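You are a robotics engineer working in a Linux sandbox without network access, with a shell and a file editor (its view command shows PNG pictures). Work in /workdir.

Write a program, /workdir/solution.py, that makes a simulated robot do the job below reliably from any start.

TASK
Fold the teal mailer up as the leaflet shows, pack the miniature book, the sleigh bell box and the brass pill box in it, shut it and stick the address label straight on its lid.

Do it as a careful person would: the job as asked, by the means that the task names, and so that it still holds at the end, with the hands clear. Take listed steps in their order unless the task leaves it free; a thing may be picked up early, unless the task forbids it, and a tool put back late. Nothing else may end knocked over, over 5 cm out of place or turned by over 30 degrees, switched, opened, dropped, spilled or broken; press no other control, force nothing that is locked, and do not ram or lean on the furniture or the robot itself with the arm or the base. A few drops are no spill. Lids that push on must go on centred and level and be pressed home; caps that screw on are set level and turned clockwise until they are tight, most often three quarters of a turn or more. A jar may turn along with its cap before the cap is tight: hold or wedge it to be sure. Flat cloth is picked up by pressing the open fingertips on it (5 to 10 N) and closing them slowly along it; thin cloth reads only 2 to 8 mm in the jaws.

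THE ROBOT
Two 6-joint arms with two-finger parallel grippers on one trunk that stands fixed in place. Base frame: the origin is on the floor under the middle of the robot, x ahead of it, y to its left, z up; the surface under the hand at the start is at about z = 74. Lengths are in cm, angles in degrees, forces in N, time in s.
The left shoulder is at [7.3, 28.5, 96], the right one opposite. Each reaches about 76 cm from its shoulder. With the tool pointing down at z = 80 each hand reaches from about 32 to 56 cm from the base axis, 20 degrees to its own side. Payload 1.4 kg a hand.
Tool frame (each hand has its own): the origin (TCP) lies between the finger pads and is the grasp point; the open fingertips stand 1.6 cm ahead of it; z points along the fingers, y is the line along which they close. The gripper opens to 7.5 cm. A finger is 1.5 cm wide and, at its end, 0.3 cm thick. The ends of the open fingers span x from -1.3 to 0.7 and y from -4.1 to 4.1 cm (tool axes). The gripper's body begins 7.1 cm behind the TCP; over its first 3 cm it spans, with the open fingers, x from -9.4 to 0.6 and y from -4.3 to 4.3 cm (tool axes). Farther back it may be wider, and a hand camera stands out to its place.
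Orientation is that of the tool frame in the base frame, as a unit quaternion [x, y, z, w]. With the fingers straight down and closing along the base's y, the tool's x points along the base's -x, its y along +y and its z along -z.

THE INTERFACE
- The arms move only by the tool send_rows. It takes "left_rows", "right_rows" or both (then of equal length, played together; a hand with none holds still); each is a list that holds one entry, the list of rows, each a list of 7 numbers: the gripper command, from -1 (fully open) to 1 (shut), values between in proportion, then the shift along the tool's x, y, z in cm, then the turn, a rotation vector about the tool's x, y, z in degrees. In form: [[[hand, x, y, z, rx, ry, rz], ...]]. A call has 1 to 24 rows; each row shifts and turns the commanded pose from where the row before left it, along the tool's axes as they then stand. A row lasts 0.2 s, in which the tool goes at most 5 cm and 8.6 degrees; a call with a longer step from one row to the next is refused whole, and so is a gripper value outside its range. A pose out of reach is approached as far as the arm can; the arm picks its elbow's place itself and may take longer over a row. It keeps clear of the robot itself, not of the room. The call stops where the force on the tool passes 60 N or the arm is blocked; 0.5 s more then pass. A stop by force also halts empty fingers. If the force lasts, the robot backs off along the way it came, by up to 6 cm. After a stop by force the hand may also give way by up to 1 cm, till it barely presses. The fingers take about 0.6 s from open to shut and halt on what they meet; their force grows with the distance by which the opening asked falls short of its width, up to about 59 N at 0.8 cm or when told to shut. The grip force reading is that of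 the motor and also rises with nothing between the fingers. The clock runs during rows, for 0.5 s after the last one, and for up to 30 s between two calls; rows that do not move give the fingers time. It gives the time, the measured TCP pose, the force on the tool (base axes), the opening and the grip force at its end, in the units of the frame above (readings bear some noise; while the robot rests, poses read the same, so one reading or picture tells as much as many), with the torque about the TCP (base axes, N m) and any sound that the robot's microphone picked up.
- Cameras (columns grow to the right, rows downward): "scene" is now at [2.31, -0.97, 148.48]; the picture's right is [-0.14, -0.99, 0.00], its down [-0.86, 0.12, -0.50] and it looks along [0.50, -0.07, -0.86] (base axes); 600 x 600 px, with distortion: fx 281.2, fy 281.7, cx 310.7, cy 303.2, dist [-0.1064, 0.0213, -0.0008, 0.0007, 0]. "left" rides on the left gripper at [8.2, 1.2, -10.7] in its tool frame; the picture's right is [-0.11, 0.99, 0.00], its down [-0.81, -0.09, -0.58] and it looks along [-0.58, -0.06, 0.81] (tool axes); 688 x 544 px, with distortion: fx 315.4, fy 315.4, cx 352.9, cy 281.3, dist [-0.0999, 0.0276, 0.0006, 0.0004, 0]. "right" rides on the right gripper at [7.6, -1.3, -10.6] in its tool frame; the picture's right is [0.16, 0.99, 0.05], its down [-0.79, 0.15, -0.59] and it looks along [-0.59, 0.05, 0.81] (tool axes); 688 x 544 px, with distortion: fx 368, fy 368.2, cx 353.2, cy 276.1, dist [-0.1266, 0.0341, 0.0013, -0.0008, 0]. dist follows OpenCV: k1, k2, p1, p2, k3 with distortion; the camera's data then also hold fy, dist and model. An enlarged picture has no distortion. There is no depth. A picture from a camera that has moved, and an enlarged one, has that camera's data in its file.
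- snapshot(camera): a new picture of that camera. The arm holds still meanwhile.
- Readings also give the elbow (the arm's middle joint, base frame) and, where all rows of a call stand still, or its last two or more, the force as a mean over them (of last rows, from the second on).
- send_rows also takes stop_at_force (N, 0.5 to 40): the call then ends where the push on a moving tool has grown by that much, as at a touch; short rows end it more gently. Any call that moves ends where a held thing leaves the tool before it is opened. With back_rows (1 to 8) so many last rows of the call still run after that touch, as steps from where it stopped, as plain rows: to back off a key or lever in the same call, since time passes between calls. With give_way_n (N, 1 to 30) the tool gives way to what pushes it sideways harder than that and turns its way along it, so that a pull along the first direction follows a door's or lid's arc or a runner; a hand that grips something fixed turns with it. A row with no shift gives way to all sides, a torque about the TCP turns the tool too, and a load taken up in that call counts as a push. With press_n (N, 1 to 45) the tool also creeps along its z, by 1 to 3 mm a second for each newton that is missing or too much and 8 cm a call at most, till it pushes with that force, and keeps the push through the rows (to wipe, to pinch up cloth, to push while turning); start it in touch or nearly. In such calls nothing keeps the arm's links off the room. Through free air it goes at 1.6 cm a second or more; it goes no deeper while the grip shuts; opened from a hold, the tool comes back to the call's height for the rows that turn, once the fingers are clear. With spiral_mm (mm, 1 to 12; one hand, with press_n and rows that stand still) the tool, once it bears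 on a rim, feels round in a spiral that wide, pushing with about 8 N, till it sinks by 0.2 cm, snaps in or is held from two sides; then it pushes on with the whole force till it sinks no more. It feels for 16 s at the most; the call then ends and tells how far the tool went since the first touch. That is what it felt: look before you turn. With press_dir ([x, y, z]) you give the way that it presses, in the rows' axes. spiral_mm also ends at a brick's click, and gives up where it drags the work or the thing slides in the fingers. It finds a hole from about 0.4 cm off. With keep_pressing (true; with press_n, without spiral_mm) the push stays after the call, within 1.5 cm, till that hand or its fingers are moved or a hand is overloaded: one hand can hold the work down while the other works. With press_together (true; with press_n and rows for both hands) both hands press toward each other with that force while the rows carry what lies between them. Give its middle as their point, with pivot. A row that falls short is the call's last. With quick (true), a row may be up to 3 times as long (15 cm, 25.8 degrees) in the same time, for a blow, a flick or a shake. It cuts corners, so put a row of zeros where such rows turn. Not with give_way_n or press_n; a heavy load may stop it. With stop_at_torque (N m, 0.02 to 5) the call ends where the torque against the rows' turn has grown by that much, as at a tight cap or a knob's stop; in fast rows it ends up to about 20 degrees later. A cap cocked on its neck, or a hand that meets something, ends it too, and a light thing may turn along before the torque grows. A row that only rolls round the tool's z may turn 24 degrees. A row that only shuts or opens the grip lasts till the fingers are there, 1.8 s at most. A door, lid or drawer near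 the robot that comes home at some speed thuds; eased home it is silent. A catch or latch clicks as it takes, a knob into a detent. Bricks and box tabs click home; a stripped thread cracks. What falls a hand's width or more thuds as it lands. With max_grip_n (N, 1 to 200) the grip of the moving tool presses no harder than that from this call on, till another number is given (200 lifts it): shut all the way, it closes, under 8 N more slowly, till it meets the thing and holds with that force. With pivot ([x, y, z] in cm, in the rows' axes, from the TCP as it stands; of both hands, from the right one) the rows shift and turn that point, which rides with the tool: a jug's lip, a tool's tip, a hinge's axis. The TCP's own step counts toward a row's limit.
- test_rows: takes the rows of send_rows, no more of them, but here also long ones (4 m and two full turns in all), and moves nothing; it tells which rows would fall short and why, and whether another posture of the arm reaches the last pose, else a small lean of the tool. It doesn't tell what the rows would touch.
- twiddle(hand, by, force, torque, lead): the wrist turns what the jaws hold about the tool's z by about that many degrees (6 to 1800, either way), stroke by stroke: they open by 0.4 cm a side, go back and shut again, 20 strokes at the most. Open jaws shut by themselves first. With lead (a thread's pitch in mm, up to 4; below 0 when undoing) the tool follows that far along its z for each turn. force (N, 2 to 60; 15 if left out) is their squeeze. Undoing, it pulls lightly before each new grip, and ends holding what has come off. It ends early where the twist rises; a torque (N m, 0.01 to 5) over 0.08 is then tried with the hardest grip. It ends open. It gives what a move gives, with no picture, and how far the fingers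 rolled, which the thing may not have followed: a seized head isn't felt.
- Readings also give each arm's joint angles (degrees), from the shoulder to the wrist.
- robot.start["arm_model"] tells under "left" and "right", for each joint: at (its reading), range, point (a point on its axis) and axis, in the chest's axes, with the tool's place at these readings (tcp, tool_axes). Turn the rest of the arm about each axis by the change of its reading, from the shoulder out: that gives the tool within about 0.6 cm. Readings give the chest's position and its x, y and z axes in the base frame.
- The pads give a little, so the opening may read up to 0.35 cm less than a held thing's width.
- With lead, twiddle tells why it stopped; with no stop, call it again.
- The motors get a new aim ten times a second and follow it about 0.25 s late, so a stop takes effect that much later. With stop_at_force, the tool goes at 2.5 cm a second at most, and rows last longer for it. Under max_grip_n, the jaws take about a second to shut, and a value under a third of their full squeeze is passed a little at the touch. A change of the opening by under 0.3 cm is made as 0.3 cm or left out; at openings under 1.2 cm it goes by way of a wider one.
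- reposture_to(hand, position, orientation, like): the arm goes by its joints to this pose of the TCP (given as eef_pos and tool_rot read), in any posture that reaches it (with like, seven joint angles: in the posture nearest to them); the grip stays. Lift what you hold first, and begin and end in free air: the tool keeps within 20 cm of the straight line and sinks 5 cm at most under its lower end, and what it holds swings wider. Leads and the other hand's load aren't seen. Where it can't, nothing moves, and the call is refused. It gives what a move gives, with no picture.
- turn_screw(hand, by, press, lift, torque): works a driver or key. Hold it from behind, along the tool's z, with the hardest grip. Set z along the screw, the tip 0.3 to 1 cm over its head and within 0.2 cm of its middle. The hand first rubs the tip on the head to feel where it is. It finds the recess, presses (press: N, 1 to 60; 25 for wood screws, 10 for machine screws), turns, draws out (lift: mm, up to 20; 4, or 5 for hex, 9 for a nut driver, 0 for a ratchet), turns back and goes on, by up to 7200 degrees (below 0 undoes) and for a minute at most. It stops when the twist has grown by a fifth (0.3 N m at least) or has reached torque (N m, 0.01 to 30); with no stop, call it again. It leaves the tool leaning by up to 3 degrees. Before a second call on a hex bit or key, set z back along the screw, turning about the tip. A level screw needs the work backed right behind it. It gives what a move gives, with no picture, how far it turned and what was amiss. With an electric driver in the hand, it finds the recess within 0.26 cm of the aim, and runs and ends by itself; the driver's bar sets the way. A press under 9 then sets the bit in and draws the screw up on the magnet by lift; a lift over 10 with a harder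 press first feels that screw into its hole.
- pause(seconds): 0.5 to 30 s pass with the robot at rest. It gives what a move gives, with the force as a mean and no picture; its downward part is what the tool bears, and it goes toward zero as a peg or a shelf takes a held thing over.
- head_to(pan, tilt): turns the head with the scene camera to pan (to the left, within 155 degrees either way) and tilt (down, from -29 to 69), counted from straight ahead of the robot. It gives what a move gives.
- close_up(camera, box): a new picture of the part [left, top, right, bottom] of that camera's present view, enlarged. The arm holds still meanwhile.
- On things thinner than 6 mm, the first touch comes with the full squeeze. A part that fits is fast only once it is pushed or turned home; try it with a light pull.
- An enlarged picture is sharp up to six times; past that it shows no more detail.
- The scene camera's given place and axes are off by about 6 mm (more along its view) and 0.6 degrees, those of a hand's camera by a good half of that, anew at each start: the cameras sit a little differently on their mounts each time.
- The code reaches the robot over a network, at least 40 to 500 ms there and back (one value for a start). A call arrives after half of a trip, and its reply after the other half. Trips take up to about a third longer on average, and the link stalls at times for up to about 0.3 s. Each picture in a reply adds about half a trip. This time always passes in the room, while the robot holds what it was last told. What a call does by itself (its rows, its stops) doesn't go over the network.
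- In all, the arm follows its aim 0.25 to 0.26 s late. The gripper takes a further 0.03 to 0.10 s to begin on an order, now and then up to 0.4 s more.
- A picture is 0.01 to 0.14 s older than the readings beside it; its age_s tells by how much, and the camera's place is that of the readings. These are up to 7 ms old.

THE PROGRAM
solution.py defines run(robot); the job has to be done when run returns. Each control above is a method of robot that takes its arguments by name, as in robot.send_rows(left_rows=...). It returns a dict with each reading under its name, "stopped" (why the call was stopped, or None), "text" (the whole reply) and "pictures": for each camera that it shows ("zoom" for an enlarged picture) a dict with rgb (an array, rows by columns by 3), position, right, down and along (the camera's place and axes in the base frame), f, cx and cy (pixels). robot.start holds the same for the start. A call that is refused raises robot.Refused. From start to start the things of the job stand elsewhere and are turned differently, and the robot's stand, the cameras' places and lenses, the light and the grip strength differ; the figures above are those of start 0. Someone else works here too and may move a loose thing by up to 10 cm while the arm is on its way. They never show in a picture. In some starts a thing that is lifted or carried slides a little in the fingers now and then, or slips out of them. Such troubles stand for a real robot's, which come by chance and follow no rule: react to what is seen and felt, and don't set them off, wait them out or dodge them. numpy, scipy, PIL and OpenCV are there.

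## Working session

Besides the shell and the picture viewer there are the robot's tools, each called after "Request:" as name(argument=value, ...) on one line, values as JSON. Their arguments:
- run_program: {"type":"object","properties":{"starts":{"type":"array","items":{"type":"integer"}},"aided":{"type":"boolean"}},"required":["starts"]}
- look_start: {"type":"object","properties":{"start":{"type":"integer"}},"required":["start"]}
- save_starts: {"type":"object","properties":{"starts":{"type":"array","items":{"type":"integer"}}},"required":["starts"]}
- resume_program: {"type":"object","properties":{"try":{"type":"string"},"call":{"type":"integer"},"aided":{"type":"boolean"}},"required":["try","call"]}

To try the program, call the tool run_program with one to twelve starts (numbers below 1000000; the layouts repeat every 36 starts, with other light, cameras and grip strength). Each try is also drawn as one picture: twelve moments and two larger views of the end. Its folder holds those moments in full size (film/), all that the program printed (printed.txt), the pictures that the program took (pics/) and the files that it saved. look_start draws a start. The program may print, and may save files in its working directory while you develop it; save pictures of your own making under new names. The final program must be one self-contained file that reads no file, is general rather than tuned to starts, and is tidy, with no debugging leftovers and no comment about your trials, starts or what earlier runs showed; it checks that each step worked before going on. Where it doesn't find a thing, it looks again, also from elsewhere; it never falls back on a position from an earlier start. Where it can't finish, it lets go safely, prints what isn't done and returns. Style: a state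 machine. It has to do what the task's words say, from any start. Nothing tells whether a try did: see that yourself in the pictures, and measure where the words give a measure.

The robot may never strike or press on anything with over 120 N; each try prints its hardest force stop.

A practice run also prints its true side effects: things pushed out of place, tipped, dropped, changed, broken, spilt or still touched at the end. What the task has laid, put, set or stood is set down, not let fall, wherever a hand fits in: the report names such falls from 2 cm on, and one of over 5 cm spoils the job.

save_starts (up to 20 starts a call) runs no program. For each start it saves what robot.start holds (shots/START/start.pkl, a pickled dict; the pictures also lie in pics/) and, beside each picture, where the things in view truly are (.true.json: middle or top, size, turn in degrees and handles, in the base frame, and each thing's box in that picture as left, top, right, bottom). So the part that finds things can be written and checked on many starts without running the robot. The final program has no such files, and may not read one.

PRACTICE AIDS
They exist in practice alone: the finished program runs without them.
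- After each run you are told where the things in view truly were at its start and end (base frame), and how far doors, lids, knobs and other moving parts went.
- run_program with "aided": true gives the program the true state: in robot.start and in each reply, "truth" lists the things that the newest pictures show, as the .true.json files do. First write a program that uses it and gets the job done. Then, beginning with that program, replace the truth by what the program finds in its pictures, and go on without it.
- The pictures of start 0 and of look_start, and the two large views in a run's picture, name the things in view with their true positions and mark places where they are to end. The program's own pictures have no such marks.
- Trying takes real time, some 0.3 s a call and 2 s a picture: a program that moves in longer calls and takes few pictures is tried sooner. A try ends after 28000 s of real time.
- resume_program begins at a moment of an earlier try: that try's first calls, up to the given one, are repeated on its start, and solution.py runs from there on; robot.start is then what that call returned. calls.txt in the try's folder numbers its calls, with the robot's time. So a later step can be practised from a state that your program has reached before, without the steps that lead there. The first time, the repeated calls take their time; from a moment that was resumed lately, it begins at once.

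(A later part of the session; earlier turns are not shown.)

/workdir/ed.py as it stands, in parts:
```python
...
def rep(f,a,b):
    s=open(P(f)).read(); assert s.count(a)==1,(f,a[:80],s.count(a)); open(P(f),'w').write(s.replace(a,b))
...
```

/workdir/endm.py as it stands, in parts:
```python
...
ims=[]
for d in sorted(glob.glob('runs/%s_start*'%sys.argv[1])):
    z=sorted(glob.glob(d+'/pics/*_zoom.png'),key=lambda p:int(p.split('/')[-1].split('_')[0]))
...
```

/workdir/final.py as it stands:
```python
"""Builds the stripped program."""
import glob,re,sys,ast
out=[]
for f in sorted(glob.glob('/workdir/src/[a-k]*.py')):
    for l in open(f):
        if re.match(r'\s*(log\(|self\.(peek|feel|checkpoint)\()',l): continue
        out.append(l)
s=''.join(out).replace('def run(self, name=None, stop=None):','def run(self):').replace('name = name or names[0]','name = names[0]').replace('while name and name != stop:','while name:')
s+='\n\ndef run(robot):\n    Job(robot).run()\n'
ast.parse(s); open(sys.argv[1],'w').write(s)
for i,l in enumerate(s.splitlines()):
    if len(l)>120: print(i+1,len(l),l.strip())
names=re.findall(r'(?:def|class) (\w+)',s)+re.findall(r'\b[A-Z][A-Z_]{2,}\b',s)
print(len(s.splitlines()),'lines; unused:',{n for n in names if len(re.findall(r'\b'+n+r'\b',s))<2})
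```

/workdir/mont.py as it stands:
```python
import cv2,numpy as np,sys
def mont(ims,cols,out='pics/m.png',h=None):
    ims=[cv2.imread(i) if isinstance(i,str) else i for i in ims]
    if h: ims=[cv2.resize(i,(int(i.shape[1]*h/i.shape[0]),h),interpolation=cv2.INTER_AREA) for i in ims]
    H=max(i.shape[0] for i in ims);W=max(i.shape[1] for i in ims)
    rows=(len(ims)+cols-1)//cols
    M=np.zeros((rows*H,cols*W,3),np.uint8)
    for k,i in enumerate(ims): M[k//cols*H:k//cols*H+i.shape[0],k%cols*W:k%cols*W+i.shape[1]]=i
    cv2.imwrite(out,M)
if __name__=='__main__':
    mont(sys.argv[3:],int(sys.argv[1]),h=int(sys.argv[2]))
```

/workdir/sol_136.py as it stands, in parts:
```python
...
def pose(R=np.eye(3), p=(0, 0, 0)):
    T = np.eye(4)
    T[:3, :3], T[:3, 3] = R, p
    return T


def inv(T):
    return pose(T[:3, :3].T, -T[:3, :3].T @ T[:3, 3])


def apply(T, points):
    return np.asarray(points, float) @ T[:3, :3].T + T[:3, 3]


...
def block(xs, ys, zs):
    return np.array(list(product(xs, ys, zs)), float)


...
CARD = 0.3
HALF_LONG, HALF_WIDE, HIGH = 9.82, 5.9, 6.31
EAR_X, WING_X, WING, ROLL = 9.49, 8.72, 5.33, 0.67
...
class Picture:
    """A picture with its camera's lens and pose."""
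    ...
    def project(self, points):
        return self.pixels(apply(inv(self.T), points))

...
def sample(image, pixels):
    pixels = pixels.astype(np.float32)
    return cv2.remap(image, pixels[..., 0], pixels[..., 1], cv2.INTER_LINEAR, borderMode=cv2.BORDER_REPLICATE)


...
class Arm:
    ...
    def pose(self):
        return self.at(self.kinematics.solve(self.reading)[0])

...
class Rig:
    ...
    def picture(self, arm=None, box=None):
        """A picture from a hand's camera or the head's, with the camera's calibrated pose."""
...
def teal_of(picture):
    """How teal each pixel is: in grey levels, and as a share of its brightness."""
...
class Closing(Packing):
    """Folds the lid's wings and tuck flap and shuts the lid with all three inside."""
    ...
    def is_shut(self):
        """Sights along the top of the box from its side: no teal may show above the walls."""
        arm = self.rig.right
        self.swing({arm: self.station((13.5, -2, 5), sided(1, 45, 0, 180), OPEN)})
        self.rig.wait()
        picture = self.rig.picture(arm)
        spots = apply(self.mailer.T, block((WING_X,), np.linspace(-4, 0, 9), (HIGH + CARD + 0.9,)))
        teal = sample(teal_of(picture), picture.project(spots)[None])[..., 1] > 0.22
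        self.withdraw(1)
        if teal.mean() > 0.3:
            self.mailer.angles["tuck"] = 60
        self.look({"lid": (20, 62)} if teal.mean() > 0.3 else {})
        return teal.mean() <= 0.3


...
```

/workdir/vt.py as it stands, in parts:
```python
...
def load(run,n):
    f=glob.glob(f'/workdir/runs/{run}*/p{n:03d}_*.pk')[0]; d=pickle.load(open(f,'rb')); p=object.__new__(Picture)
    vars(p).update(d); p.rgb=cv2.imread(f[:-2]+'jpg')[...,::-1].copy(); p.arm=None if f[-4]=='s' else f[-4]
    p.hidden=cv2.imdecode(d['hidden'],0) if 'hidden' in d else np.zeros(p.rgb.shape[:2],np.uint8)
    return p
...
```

```bash
cd /workdir && cat > filmm.py <<'E'
import glob,sys,cv2,numpy as np
from mont import mont
ims=[];ins=[]
for d in sorted(glob.glob('runs/%s_start*'%sys.argv[1])):
    f=cv2.imread(d+'/film.png')
    a=cv2.resize(f[470:540,1080:1210],None,fx=3.6,fy=3.6,interpolation=cv2.INTER_CUBIC)
    b=cv2.resize(f[755:845,240:410],(a.shape[1],248),interpolation=cv2.INTER_CUBIC)
    im=np.vstack([a,b])
    cv2.putText(im,d.split('start')[1],(8,28),0,0.9,(0,0,255),2)
    ims.append(im)
mont(ims,4)
E
mkdir -p pics; python3 filmm.py 138; grep -n "def picture" -A32 src/d_rig.py; grep -n "def teal_of" -A10 src/*.py; grep -n "def match_sketch" -A32 src/*.py
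```

```text
287:    def picture(self, arm=None, box=None):
288-        """A picture from a hand's camera or the head's, with the camera's calibrated pose."""
289-        name = arm.name if arm else "scene"
290-        if box is None:
291-            picture = Picture(self.hear(self.robot.snapshot(camera=name))["pictures"][name])
292-        else:
293-            picture = Picture(self.hear(self.robot.close_up(camera=name, box=[*map(int, box)]))["pictures"]["zoom"])
294-        picture.arm = arm
295-        if arm:
296-            arm.reading = picture.T @ inv(arm.given_mount)
297-            picture.T = arm.pose() @ arm.mount()
298-        else:
299-            picture.T = picture.T @ self.scene_mount
300-        for other in self.arms.values():
301-            picture.hide(other.solids()[:5] if other is arm else other.solids())
302-        return picture
src/e_vision.py:51:def teal_of(picture):
src/e_vision.py-52-    """How teal each pixel is: in grey levels, and as a share of its brightness."""
src/e_vision.py-53-    if not hasattr(picture, "teal"):
src/e_vision.py-54-        image = cv2.GaussianBlur(picture.rgb.astype(np.float32), (0, 0), 0.7)
src/e_vision.py-55-        red, green, blue = image.transpose(2, 0, 1)
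src/e_vision.py-56-        level = (green + blue) / 2 - red
src/e_vision.py-57-        share = (level - np.maximum(np.abs(green - blue) - 0.6 * level, 0)) / ((green + blue) / 2 + 8)
src/e_vision.py-58-        picture.teal = np.dstack([level, share, red])
src/e_vision.py-59-    return picture.teal
src/e_vision.py-60-
src/e_vision.py-61-
src/e_vision.py:290:def match_sketch(picture, image, solids, frame, half, step, yaws):
src/e_vision.py-291-    """The pose near a frame at which shaded convex solids best match an image of a picture, and how well."""
src/e_vision.py-292-    def detail(view):
src/e_vision.py-293-        return cv2.GaussianBlur(view, (0, 0), 0.8) - cv2.GaussianBlur(view, (0, 0), 8)
src/e_vision.py-294-
src/e_vision.py-295-    best = frame, 0.0
src/e_vision.py-296-    for yaw in yaws:
src/e_vision.py-297-        turned = frame @ pose(turn(Z, yaw))
src/e_vision.py-298-        outlines = [apply(inv(turned), picture.on_level(apply(turned, corners), frame[2, 3]))[:, 1::-1] / step
src/e_vision.py-299-                    for _, corners in solids]
src/e_vision.py-300-        rim = round(np.abs(np.vstack(outlines)).max() + 3 / step)
src/e_vision.py-301-        sketch = np.zeros((2 * rim + 1,) * 2, np.float32)
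src/e_vision.py-302-        for (shade, _), outline in zip(solids, outlines):
src/e_vision.py-303-            cv2.fillConvexPoly(sketch, cv2.convexHull(np.int32(np.round(outline) + rim)), shade)
src/e_vision.py-304-        grid, view, seen = plan_view(picture, np.float32(image), turned, half + rim * step, step)
src/e_vision.py-305-        view, sketch = detail(view) * seen, detail(sketch)
src/e_vision.py-306-        energy = cv2.boxFilter(view * view, -1, sketch.shape, normalize=False)[rim:-rim, rim:-rim]
src/e_vision.py-307-        score = cv2.matchTemplate(view, sketch, cv2.TM_CCORR) / np.sqrt((energy + 5) * (sketch * sketch).sum())
src/e_vision.py-308-        _, peak, _, (column, row) = cv2.minMaxLoc(score)
src/e_vision.py-309-        if peak > best[1]:
src/e_vision.py-310-            best = pose(turned[:3, :3], grid[row + rim, column + rim]), peak
src/e_vision.py-311-    return best
src/e_vision.py-312-
src/e_vision.py-313-
src/e_vision.py-314-def search_mailer(mailer, picture, half, yaws):
src/e_vision.py-315-    """Moves the mailer to where its shape best matches the teal in a picture; tells how well it does."""
src/e_vision.py-316-    solids = [(1.0, apply(place, outline)) for place, outline in zip(folded(mailer.angles).values(), OUTLINES)]
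src/e_vision.py-317-    teal = teal_of(picture)[..., 1] > 0.22
src/e_vision.py-318-    rough, _ = match_sketch(picture, teal, solids, mailer.T, half, 0.6, yaws)
src/e_vision.py-319-    mailer.T, match = match_sketch(picture, teal, solids, rough, 4, 0.3, range(-8, 9, 2))
src/e_vision.py-320-    return match
src/e_vision.py-321-
src/e_vision.py-322-
```

View /workdir/pics/m.png

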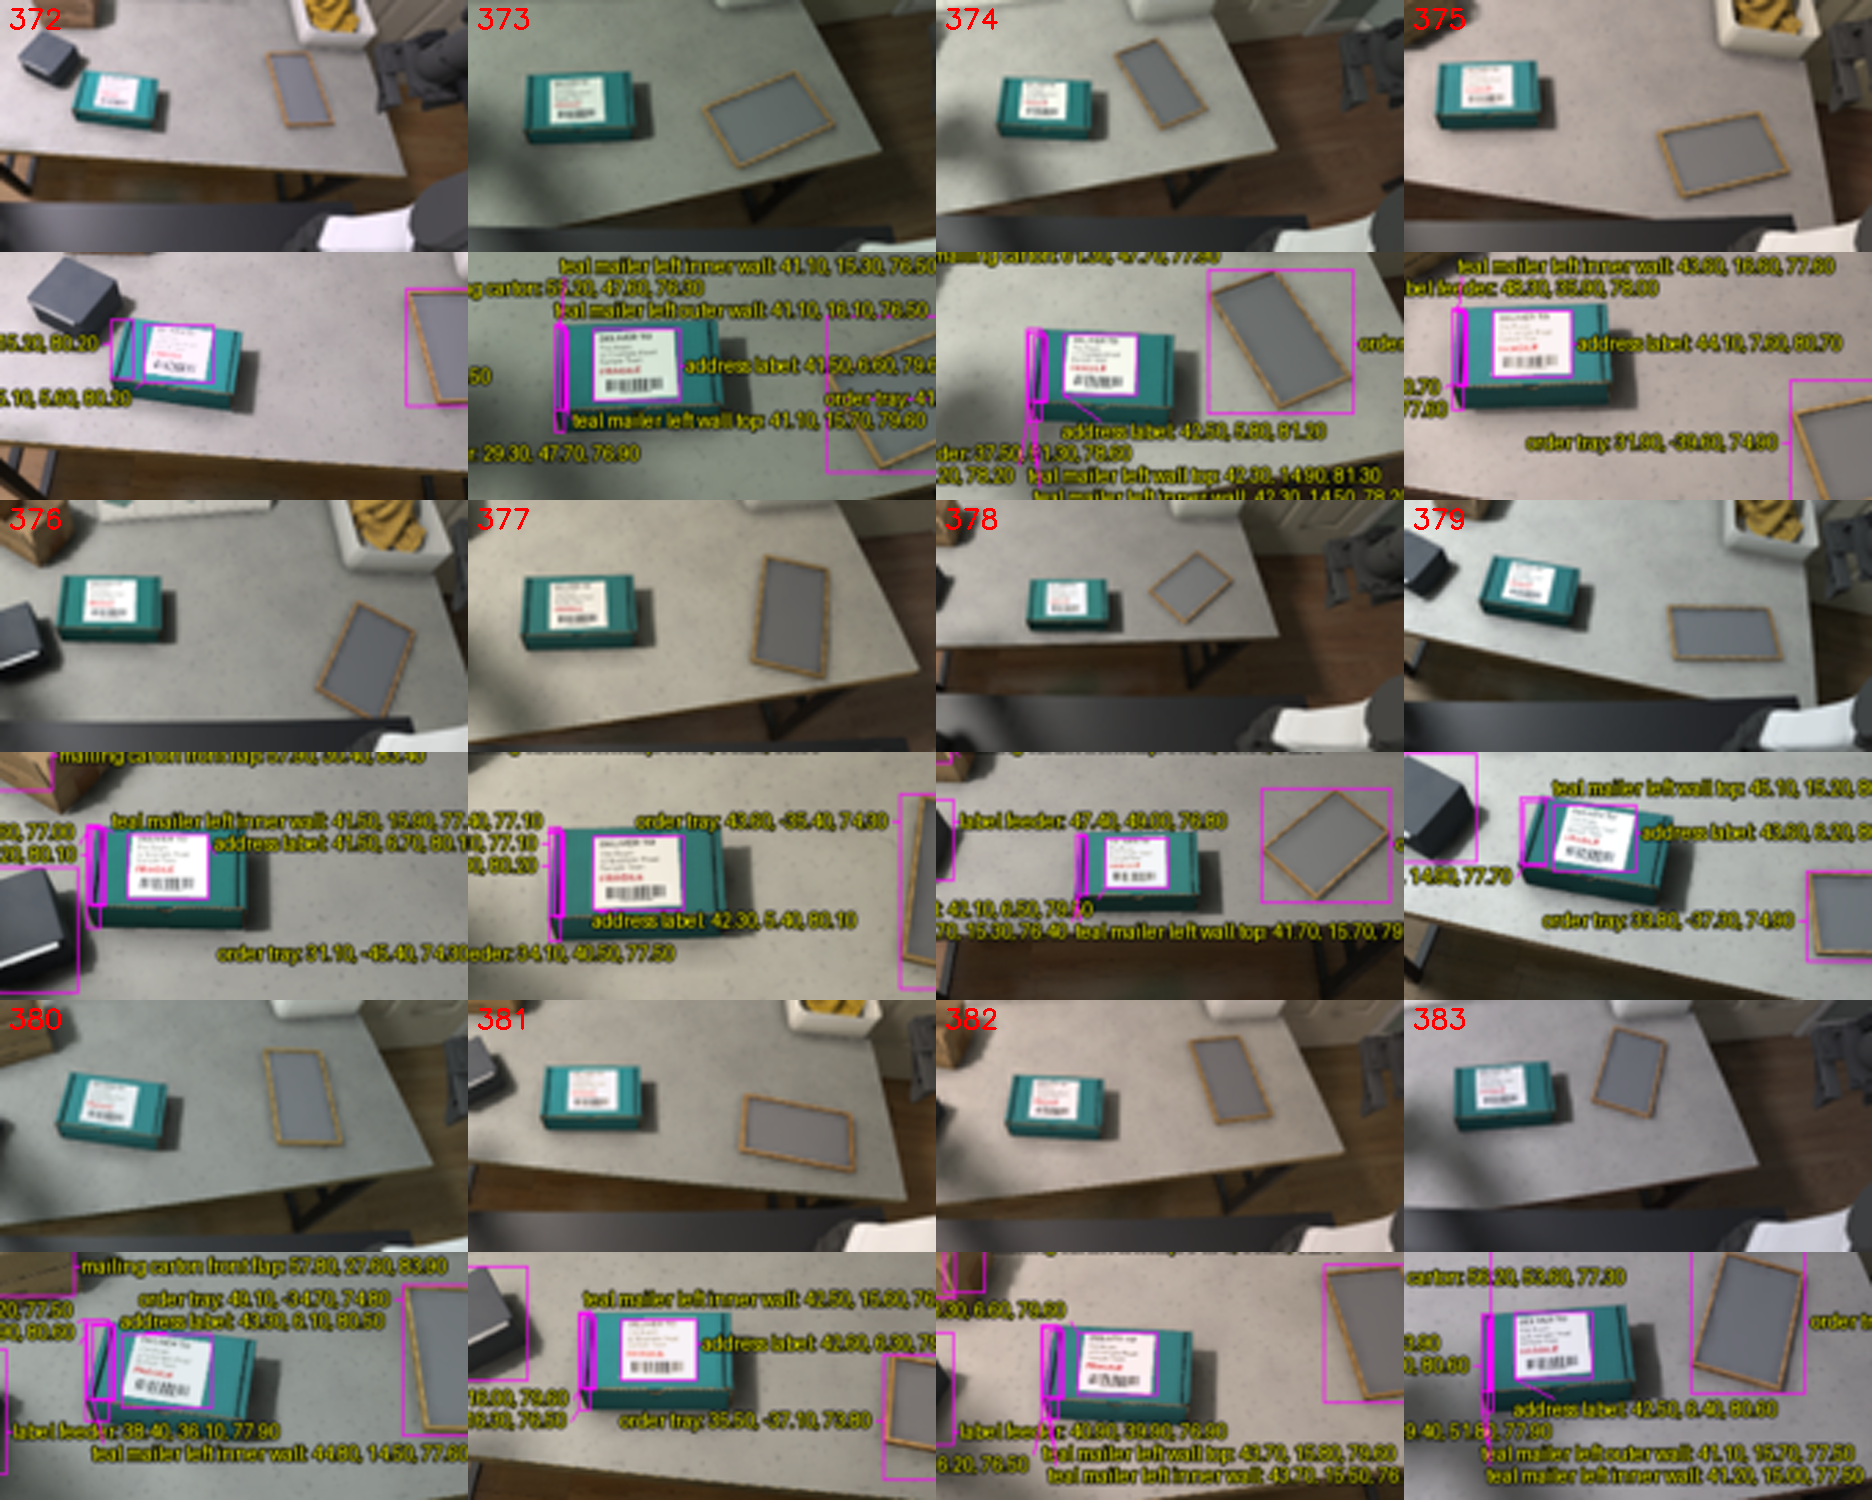

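```bash
cd /workdir && cat > solution.py <<'E'
def run(robot):
    robot.snapshot(camera="right")
    robot.snapshot(camera="scene")
E
```

```text
(no output)
```

Request:
resume_program(try="138_start376", call=665, aided=true)

```text
start 376: the program ran to its end; ended at 1413 s after 2 calls; force stops 0; side effects: none; picture: runs/139_start376/film.png
truly, at the start (base frame, cm): teal mailer middle [33.3, -5.9, 73.8], turned -167.0 degrees; miniature book middle [37.0, -50.3, 75.0], turned -17.0 degrees; teal mailer inside top [33.4, -6.3, 74.0], turned -167.0 degrees; sleigh bell box middle [25.4, -40.6, 75.3], turned -125.0 degrees; brass pill box middle [31.3, -43.8, 75.1], turned -141.0 degrees; address label middle [29.8, 24.7, 81.2], turned -68.0 degrees; teal mailer right outer wall middle [20.6, -8.9, 73.8], turned to -0.0 degrees (shut 90.0, open 0.0); teal mailer right front ear middle [19.4, 0.0, 73.8], turned to -0.0 degrees (shut 90.0, open 0.0); teal mailer front wall middle [31.2, 2.8, 73.8], turned to 0.0 degrees (shut 90.0, open 0.0); teal mailer right wall top middle [17.2, -9.7, 73.8], turned to -0.0 degrees (shut 90.0, open 0.0); teal mailer right back ear middle [23.5, -17.4, 73.8], turned to 0.0 degrees (shut 90.0, open 0.0); teal mailer back wall middle [35.3, -14.8, 73.8], turned to -0.0 degrees (shut 90.0, open 0.0); teal mailer right inner wall middle [13.9, -10.5, 73.8], turned to -0.0 degrees (shut 90.0, open 0.0); teal mailer right lid wing middle [26.7, -26.0, 73.8], turned to 0.0 degrees (shut 90.0, open 0.0); teal mailer left outer wall middle [45.9, -3.0, 73.8], turned to -0.0 degrees (shut 90.0, open 0.0); teal mailer left front ear middle [43.0, 5.5, 73.8], turned to -0.0 degrees (shut 90.0, open 0.0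)
truly, at the end (base frame, cm): teal mailer middle [41.2, 6.7, 73.8], turned -91.0 degrees; miniature book middle [41.8, 2.0, 74.8], turned -90.0 degrees; sleigh bell box middle [41.4, 12.0, 75.0], turned -1.0 degrees; brass pill box middle [39.1, 7.2, 74.9], turned -99.0 degrees; address label middle [41.5, 6.6, 80.1], turned -91.0 degrees; teal mailer right wall top middle [41.0, -2.8, 80.1], turned to 89.8 degrees (shut 90.0, open 0.0); teal mailer right front ear middle [37.7, -2.7, 76.9], turned to 90.0 degrees (shut 90.0, open 0.0); teal mailer right outer wall middle [41.0, -3.1, 77.0], turned to 89.6 degrees (shut 90.0, open 0.0); teal mailer right inner wall middle [41.0, -2.4, 77.0], turned to 89.5 degrees (shut 90.0, open 0.0); teal mailer right lid wing middle [41.1, -1.8, 77.6], turned to 94.2 degrees (shut 90.0, open 0.0); teal mailer right back ear middle [44.3, -2.9, 76.8], turned to 90.0 degrees (shut 90.0, open 0.0); teal mailer lid middle [41.3, 6.7, 79.9], turned to 91.5 degrees (shut 90.0, open 0.0); teal mailer tuck flap middle [35.6, 6.8, 76.9], turned to 88.1 degrees (shut 90.0, open 0.0); teal mailer front wall middle [35.3, 6.8, 77.0], turned to 89.5 degrees (shut 90.0, open 0.0); teal mailer back wall middle [47.1, 6.6, 77.0], turned to 90.8 degrees (shut 90.0, open 0.0); teal mailer left lid wing middle [41.5, 15.3, 77.6], turned to 93.1 degrees (shut 90.0, open 0.0)
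truly, parts that move: teal mailer right outer wall turns from 90 (shut) to 0 (open) degrees: -0 at the start, -0.3 to 90.8 on the way, 89.6 at the end; teal mailer right front ear turns from 90 (shut) to 0 (open) degrees: -0 at the start, -1.6 to 166.6 on the way, 90 at the end; teal mailer front wall turns from 90 (shut) to 0 (open) degrees: 0 at the start, 0 to 135.1 on the way, 89.5 at the end; teal mailer right wall top turns from 90 (shut) to 0 (open) degrees: -0 at the start, -0 to 90.7 on the way, 89.8 at the end; teal mailer right back ear turns from 90 (shut) to 0 (open) degrees: 0 at the start, -3.9 to 162.1 on the way, 90 at the end; teal mailer back wall turns from 90 (shut) to 0 (open) degrees: -0 at the start, -0.3 to 91.2 on the way, 90.8 at the end; teal mailer right inner wall turns from 90 (shut) to 0 (open) degrees: -0 at the start, -0 to 110.1 on the way, 89.5 at the end; teal mailer right lid wing turns from 90 (shut) to 0 (open) degrees: 0 at the start, -12.6 to 165.3 on the way, 94.2 at the end
```

```bash
cd /workdir && cp sol_136.py solution.py && ls -d runs/139* && ls runs/139*/pics | tail
```

```text
runs/139_start376
728_right.json
728_right.png
729_scene.json
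729_scene.png
```

```bash
cd /workdir && cat > e1.py <<'E'
import cv2,numpy as np,glob,types
import sol_136 as S
from mont import mont
fs=['runs/139_start376/pics/728_right.png']
print(len(glob.glob('runs/*/pics/*_right.png')), glob.glob('runs/*/pics/*_right.png')[:40])
ims=[]
for f in fs:
    im=cv2.imread(f); p=types.SimpleNamespace(rgb=im[...,::-1]); t=S.teal_of(p)
    ims+= [im, cv2.applyColorMap(np.uint8(np.clip(t[...,1],0,1)*255),cv2.COLORMAP_JET), cv2.cvtColor(np.uint8(t[...,1]>.22)*255,cv2.COLOR_GRAY2BGR)]
    for r in range(150,420,12): print(r,[ (tuple(int(v) for v in p.rgb[r,c]),round(float(t[r,c,1]),2)) for c in (330,370,410)])
mont(ims,3)
E
python3 e1.py
```

```text
1 ['runs/139_start376/pics/728_right.png']
150 [((6, 29, 29), 0.61), ((8, 29, 30), 0.57), ((8, 31, 31), 0.58)]
162 [((7, 29, 30), 0.61), ((8, 31, 31), 0.6), ((8, 31, 31), 0.59)]
174 [((8, 32, 32), 0.59), ((8, 33, 33), 0.6), ((10, 35, 35), 0.59)]
186 [((10, 34, 34), 0.58), ((10, 35, 36), 0.59), ((10, 37, 37), 0.59)]
198 [((11, 41, 41), 0.61), ((10, 38, 39), 0.6), ((12, 39, 39), 0.58)]
210 [((12, 42, 43), 0.6), ((13, 42, 44), 0.58), ((14, 43, 45), 0.58)]
222 [((14, 44, 45), 0.58), ((13, 42, 45), 0.59), ((14, 44, 46), 0.59)]
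234 [((15, 45, 48), 0.57), ((13, 44, 46), 0.59), ((15, 44, 46), 0.57)]
246 [((19, 42, 44), 0.48), ((16, 41, 44), 0.52), ((12, 40, 42), 0.58)]
258 [((255, 255, 255), 0.02), ((153, 181, 194), 0.17), ((50, 102, 111), 0.51)]
270 [((66, 93, 102), 0.28), ((72, 104, 114), 0.3), ((26, 26, 26), -0.01)]
282 [((143, 153, 166), 0.08), ((51, 57, 67), 0.1), ((24, 30, 34), 0.2)]
294 [((146, 156, 170), 0.08), ((147, 156, 170), 0.07), ((59, 46, 46), -0.38)]
306 [((152, 164, 177), 0.09), ((152, 163, 176), 0.08), ((34, 27, 27), -0.34)]
318 [((157, 168, 183), 0.08), ((159, 170, 185), 0.08), ((67, 102, 64), -0.15)]
330 [((161, 173, 189), 0.08), ((163, 174, 190), 0.08), ((138, 174, 162), 0.16)]
342 [((169, 180, 196), 0.08), ((171, 182, 198), 0.08), ((245, 249, 255), 0.02)]
354 [((175, 187, 204), 0.08), ((176, 187, 205), 0.08), ((68, 125, 88), 0.21)]
366 [((178, 190, 208), 0.08), ((181, 194, 210), 0.08), ((181, 192, 209), 0.06)]
378 [((184, 196, 214), 0.08), ((185, 198, 217), 0.08), ((181, 195, 212), 0.09)]
390 [((35, 37, 40), 0.05), ((31, 33, 35), 0.07), ((185, 198, 217), 0.08)]
402 [((29, 32, 33), 0.08), ((9, 10, 11), 0.07), ((190, 203, 222), 0.08)]
414 [((34, 36, 38), 0.06), ((33, 35, 38), 0.06), ((34, 35, 38), 0.03)]
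```

View /workdir/pics/m.png

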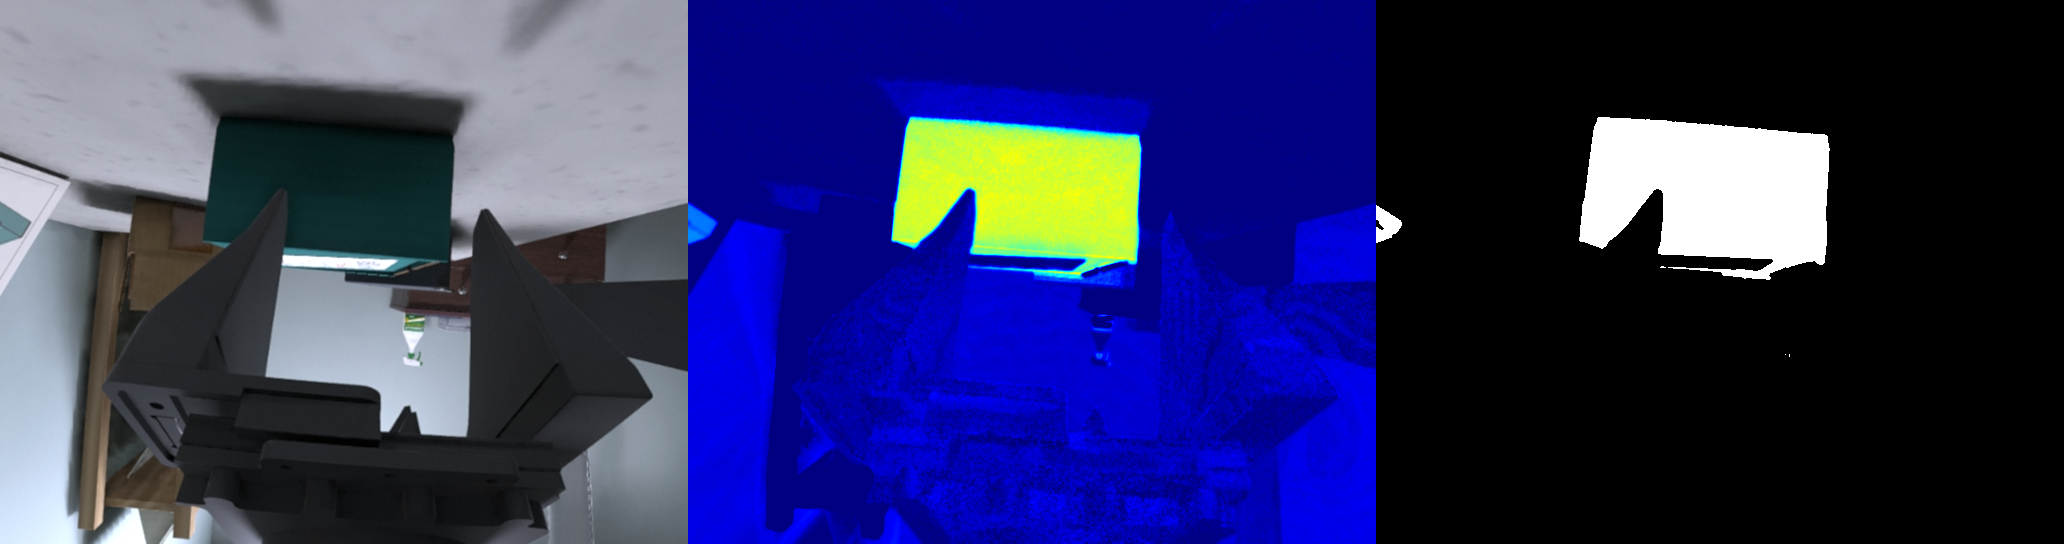

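```bash
cd /workdir && cmp solution.py sol_136.py && echo "solution.py = sol_136" ; cat runs/139_start376/pics/728_right.json; echo; grep -n "^HIGH\|WING_X *=\|WING_X,.*=\|^CARD\|HIGH,.*=" src/*.py | head; grep -n "def sample" -A8 src/*.py; nproc; cat ed.py
```

```text
solution.py = sol_136
{"position": [39.22, -20.37, 82.29], "right": [-0.996, 0.0106, -0.0889], "down": [-0.0877, 0.0801, 0.993], "along": [0.0176, 0.9967, -0.0788], "f": 361.7, "cx": 354.1, "cy": 270.4, "fy": 361.1, "dist": [-0.0931, 0.0253, 0.0002, 0.0014, 0], "model": "radial", "age_s": 0.114}
src/c_model.py:6:CARD = 0.3
src/c_model.py:8:EAR_X, WING_X, WING, ROLL = 9.49, 8.72, 5.33, 0.67
src/c_model.py:115:def sample(image, pixels):
src/c_model.py-116-    pixels = pixels.astype(np.float32)
src/c_model.py-117-    return cv2.remap(image, pixels[..., 0], pixels[..., 1], cv2.INTER_LINEAR, borderMode=cv2.BORDER_REPLICATE)
2
def P(f): return 'src/'+f+('' if f.endswith('.py') else '.py')
def rep(f,a,b):
    s=open(P(f)).read(); assert s.count(a)==1,(f,a[:80],s.count(a)); open(P(f),'w').write(s.replace(a,b))
def span(f,a,z,b):
    s=open(P(f)).read(); i=s.index(a); j=s.index(z,i); open(P(f),'w').write(s[:i]+b+s[j:])
```

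```bash
cd /workdir && cat > e.py <<'E'
from ed import *
rep('i_lid','''        """Sights along the top of the box from its side: no teal may show above the walls."""''',
'''        """Sights along the top of the box from its side: no teal may show above the near or the far wall."""''')
rep('i_lid','''        spots = apply(self.mailer.T, block((WING_X,), np.linspace(-4, 0, 9), (HIGH + CARD + 0.9,)))
        teal = sample(teal_of(picture), picture.project(spots)[None])[..., 1] > 0.22
''','''        top, eye = HIGH + CARD, (inv(self.mailer.T) @ picture.T)[2, 3]
        above = max(top + 0.9, (top + eye) / 2 + 0.5)
        spots = apply(self.mailer.T, block((WING_X,), np.linspace(-4, 0, 9), (above,)))
        teal = sample(teal_of(picture), picture.project(spots)[None])[..., 1] > 0.28
''')
E
python3 e.py && python3 final.py sol_140.py && diff sol_136.py sol_140.py
cat > e1.py <<'E'
import cv2,numpy as np,json,types
import sol_136,sol_140
cam=json.load(open('runs/139_start376/pics/728_right.json'))
rgb=cv2.imread('runs/139_start376/pics/728_right.png')[...,::-1].copy()
K=np.array([[cam['f'],0,cam['cx']],[0,cam['fy'],cam['cy']],[0,0,1]]);D=np.array(cam['dist'],float)
top=sol_140.HIGH+sol_140.CARD
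P=np.array([(9.95,5.9,0),(9.95,-5.9,0),(9.95,-5.9,top),(9.95,5.9,top),(-9.95,-5.9,top)],float)
px=np.array([(221,117),(453,135),(449,263),(204,241),(393,277)],float)
ok,r,t=cv2.solvePnP(P,px,K,D,flags=cv2.SOLVEPNP_SQPNP)
C=np.eye(4);C[:3,:3]=cv2.Rodrigues(r)[0];C[:3,3]=t[:,0];C=np.linalg.inv(C);print('camera in box frame',C[:3,3].round(2),'top',top)
def ajar(a):
    im=rgb.copy()
    if a:
        q=np.array([(8.72,5.9,top),(8.72,-5.7,top),(8.72,5.9-11.6*np.cos(np.radians(a)),top+11.6*np.sin(np.radians(a)))])
        cv2.fillConvexPoly(im,np.int32(cv2.projectPoints(q,r,t,K,D)[0]),(13,44,46))
    return im
for S in (sol_136,sol_140):
  for a in (0,10,20):
    out=[]
    for dz in (-.6,-.3,0,.15,.3,.5,.7):
        p=S.Picture({**cam,'rgb':ajar(a)});p.T=S.pose(p=(0,0,dz))@C
        n=lambda *a,**k:None
        me=types.SimpleNamespace(rig=types.SimpleNamespace(right=1,wait=n,picture=lambda arm:p),swing=n,station=n,withdraw=n,look=n,mailer=types.SimpleNamespace(T=np.eye(4),angles={}))
        out.append(int(S.Closing.is_shut(me)))
    print(S.__name__,'ajar',a,'reads shut:',out)
E
timeout 60 python3 e1.py
```

```text
2352 lines; unused: {'TM_CCORR', 'MORPH_OPEN', 'INTER_LINEAR', 'BORDER_REPLICATE', 'RETR_EXTERNAL', 'CHAIN_APPROX_SIMPLE', 'MORPH_CLOSE'}
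2081c2081
<         """Sights along the top of the box from its side: no teal may show above the walls."""
---
>         """Sights along the top of the box from its side: no teal may show above the near or the far wall."""
2086,2087c2086,2089
<         spots = apply(self.mailer.T, block((WING_X,), np.linspace(-4, 0, 9), (HIGH + CARD + 0.9,)))
<         teal = sample(teal_of(picture), picture.project(spots)[None])[..., 1] > 0.22
---
>         top, eye = HIGH + CARD, (inv(self.mailer.T) @ picture.T)[2, 3]
>         above = max(top + 0.9, (top + eye) / 2 + 0.5)
>         spots = apply(self.mailer.T, block((WING_X,), np.linspace(-4, 0, 9), (above,)))
>         teal = sample(teal_of(picture), picture.project(spots)[None])[..., 1] > 0.28
camera in box frame [27.39 -1.08  8.29] top 6.609999999999999
sol_136 ajar 0 reads shut: [1, 1, 0, 0, 0, 1, 1]
sol_136 ajar 10 reads shut: [0, 0, 0, 0, 0, 0, 0]
sol_136 ajar 20 reads shut: [0, 0, 0, 0, 0, 0, 0]
sol_140 ajar 0 reads shut: [1, 1, 1, 1, 1, 1, 1]
sol_140 ajar 10 reads shut: [1, 0, 0, 0, 0, 0, 0]
sol_140 ajar 20 reads shut: [0, 0, 0, 0, 0, 0, 0]
```

```bash
cd /workdir && cp sol_140.py solution.py && python3 -c "import solution; print(solution.run)"
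```

```text
<function run at 0x7fec0936b240>
```

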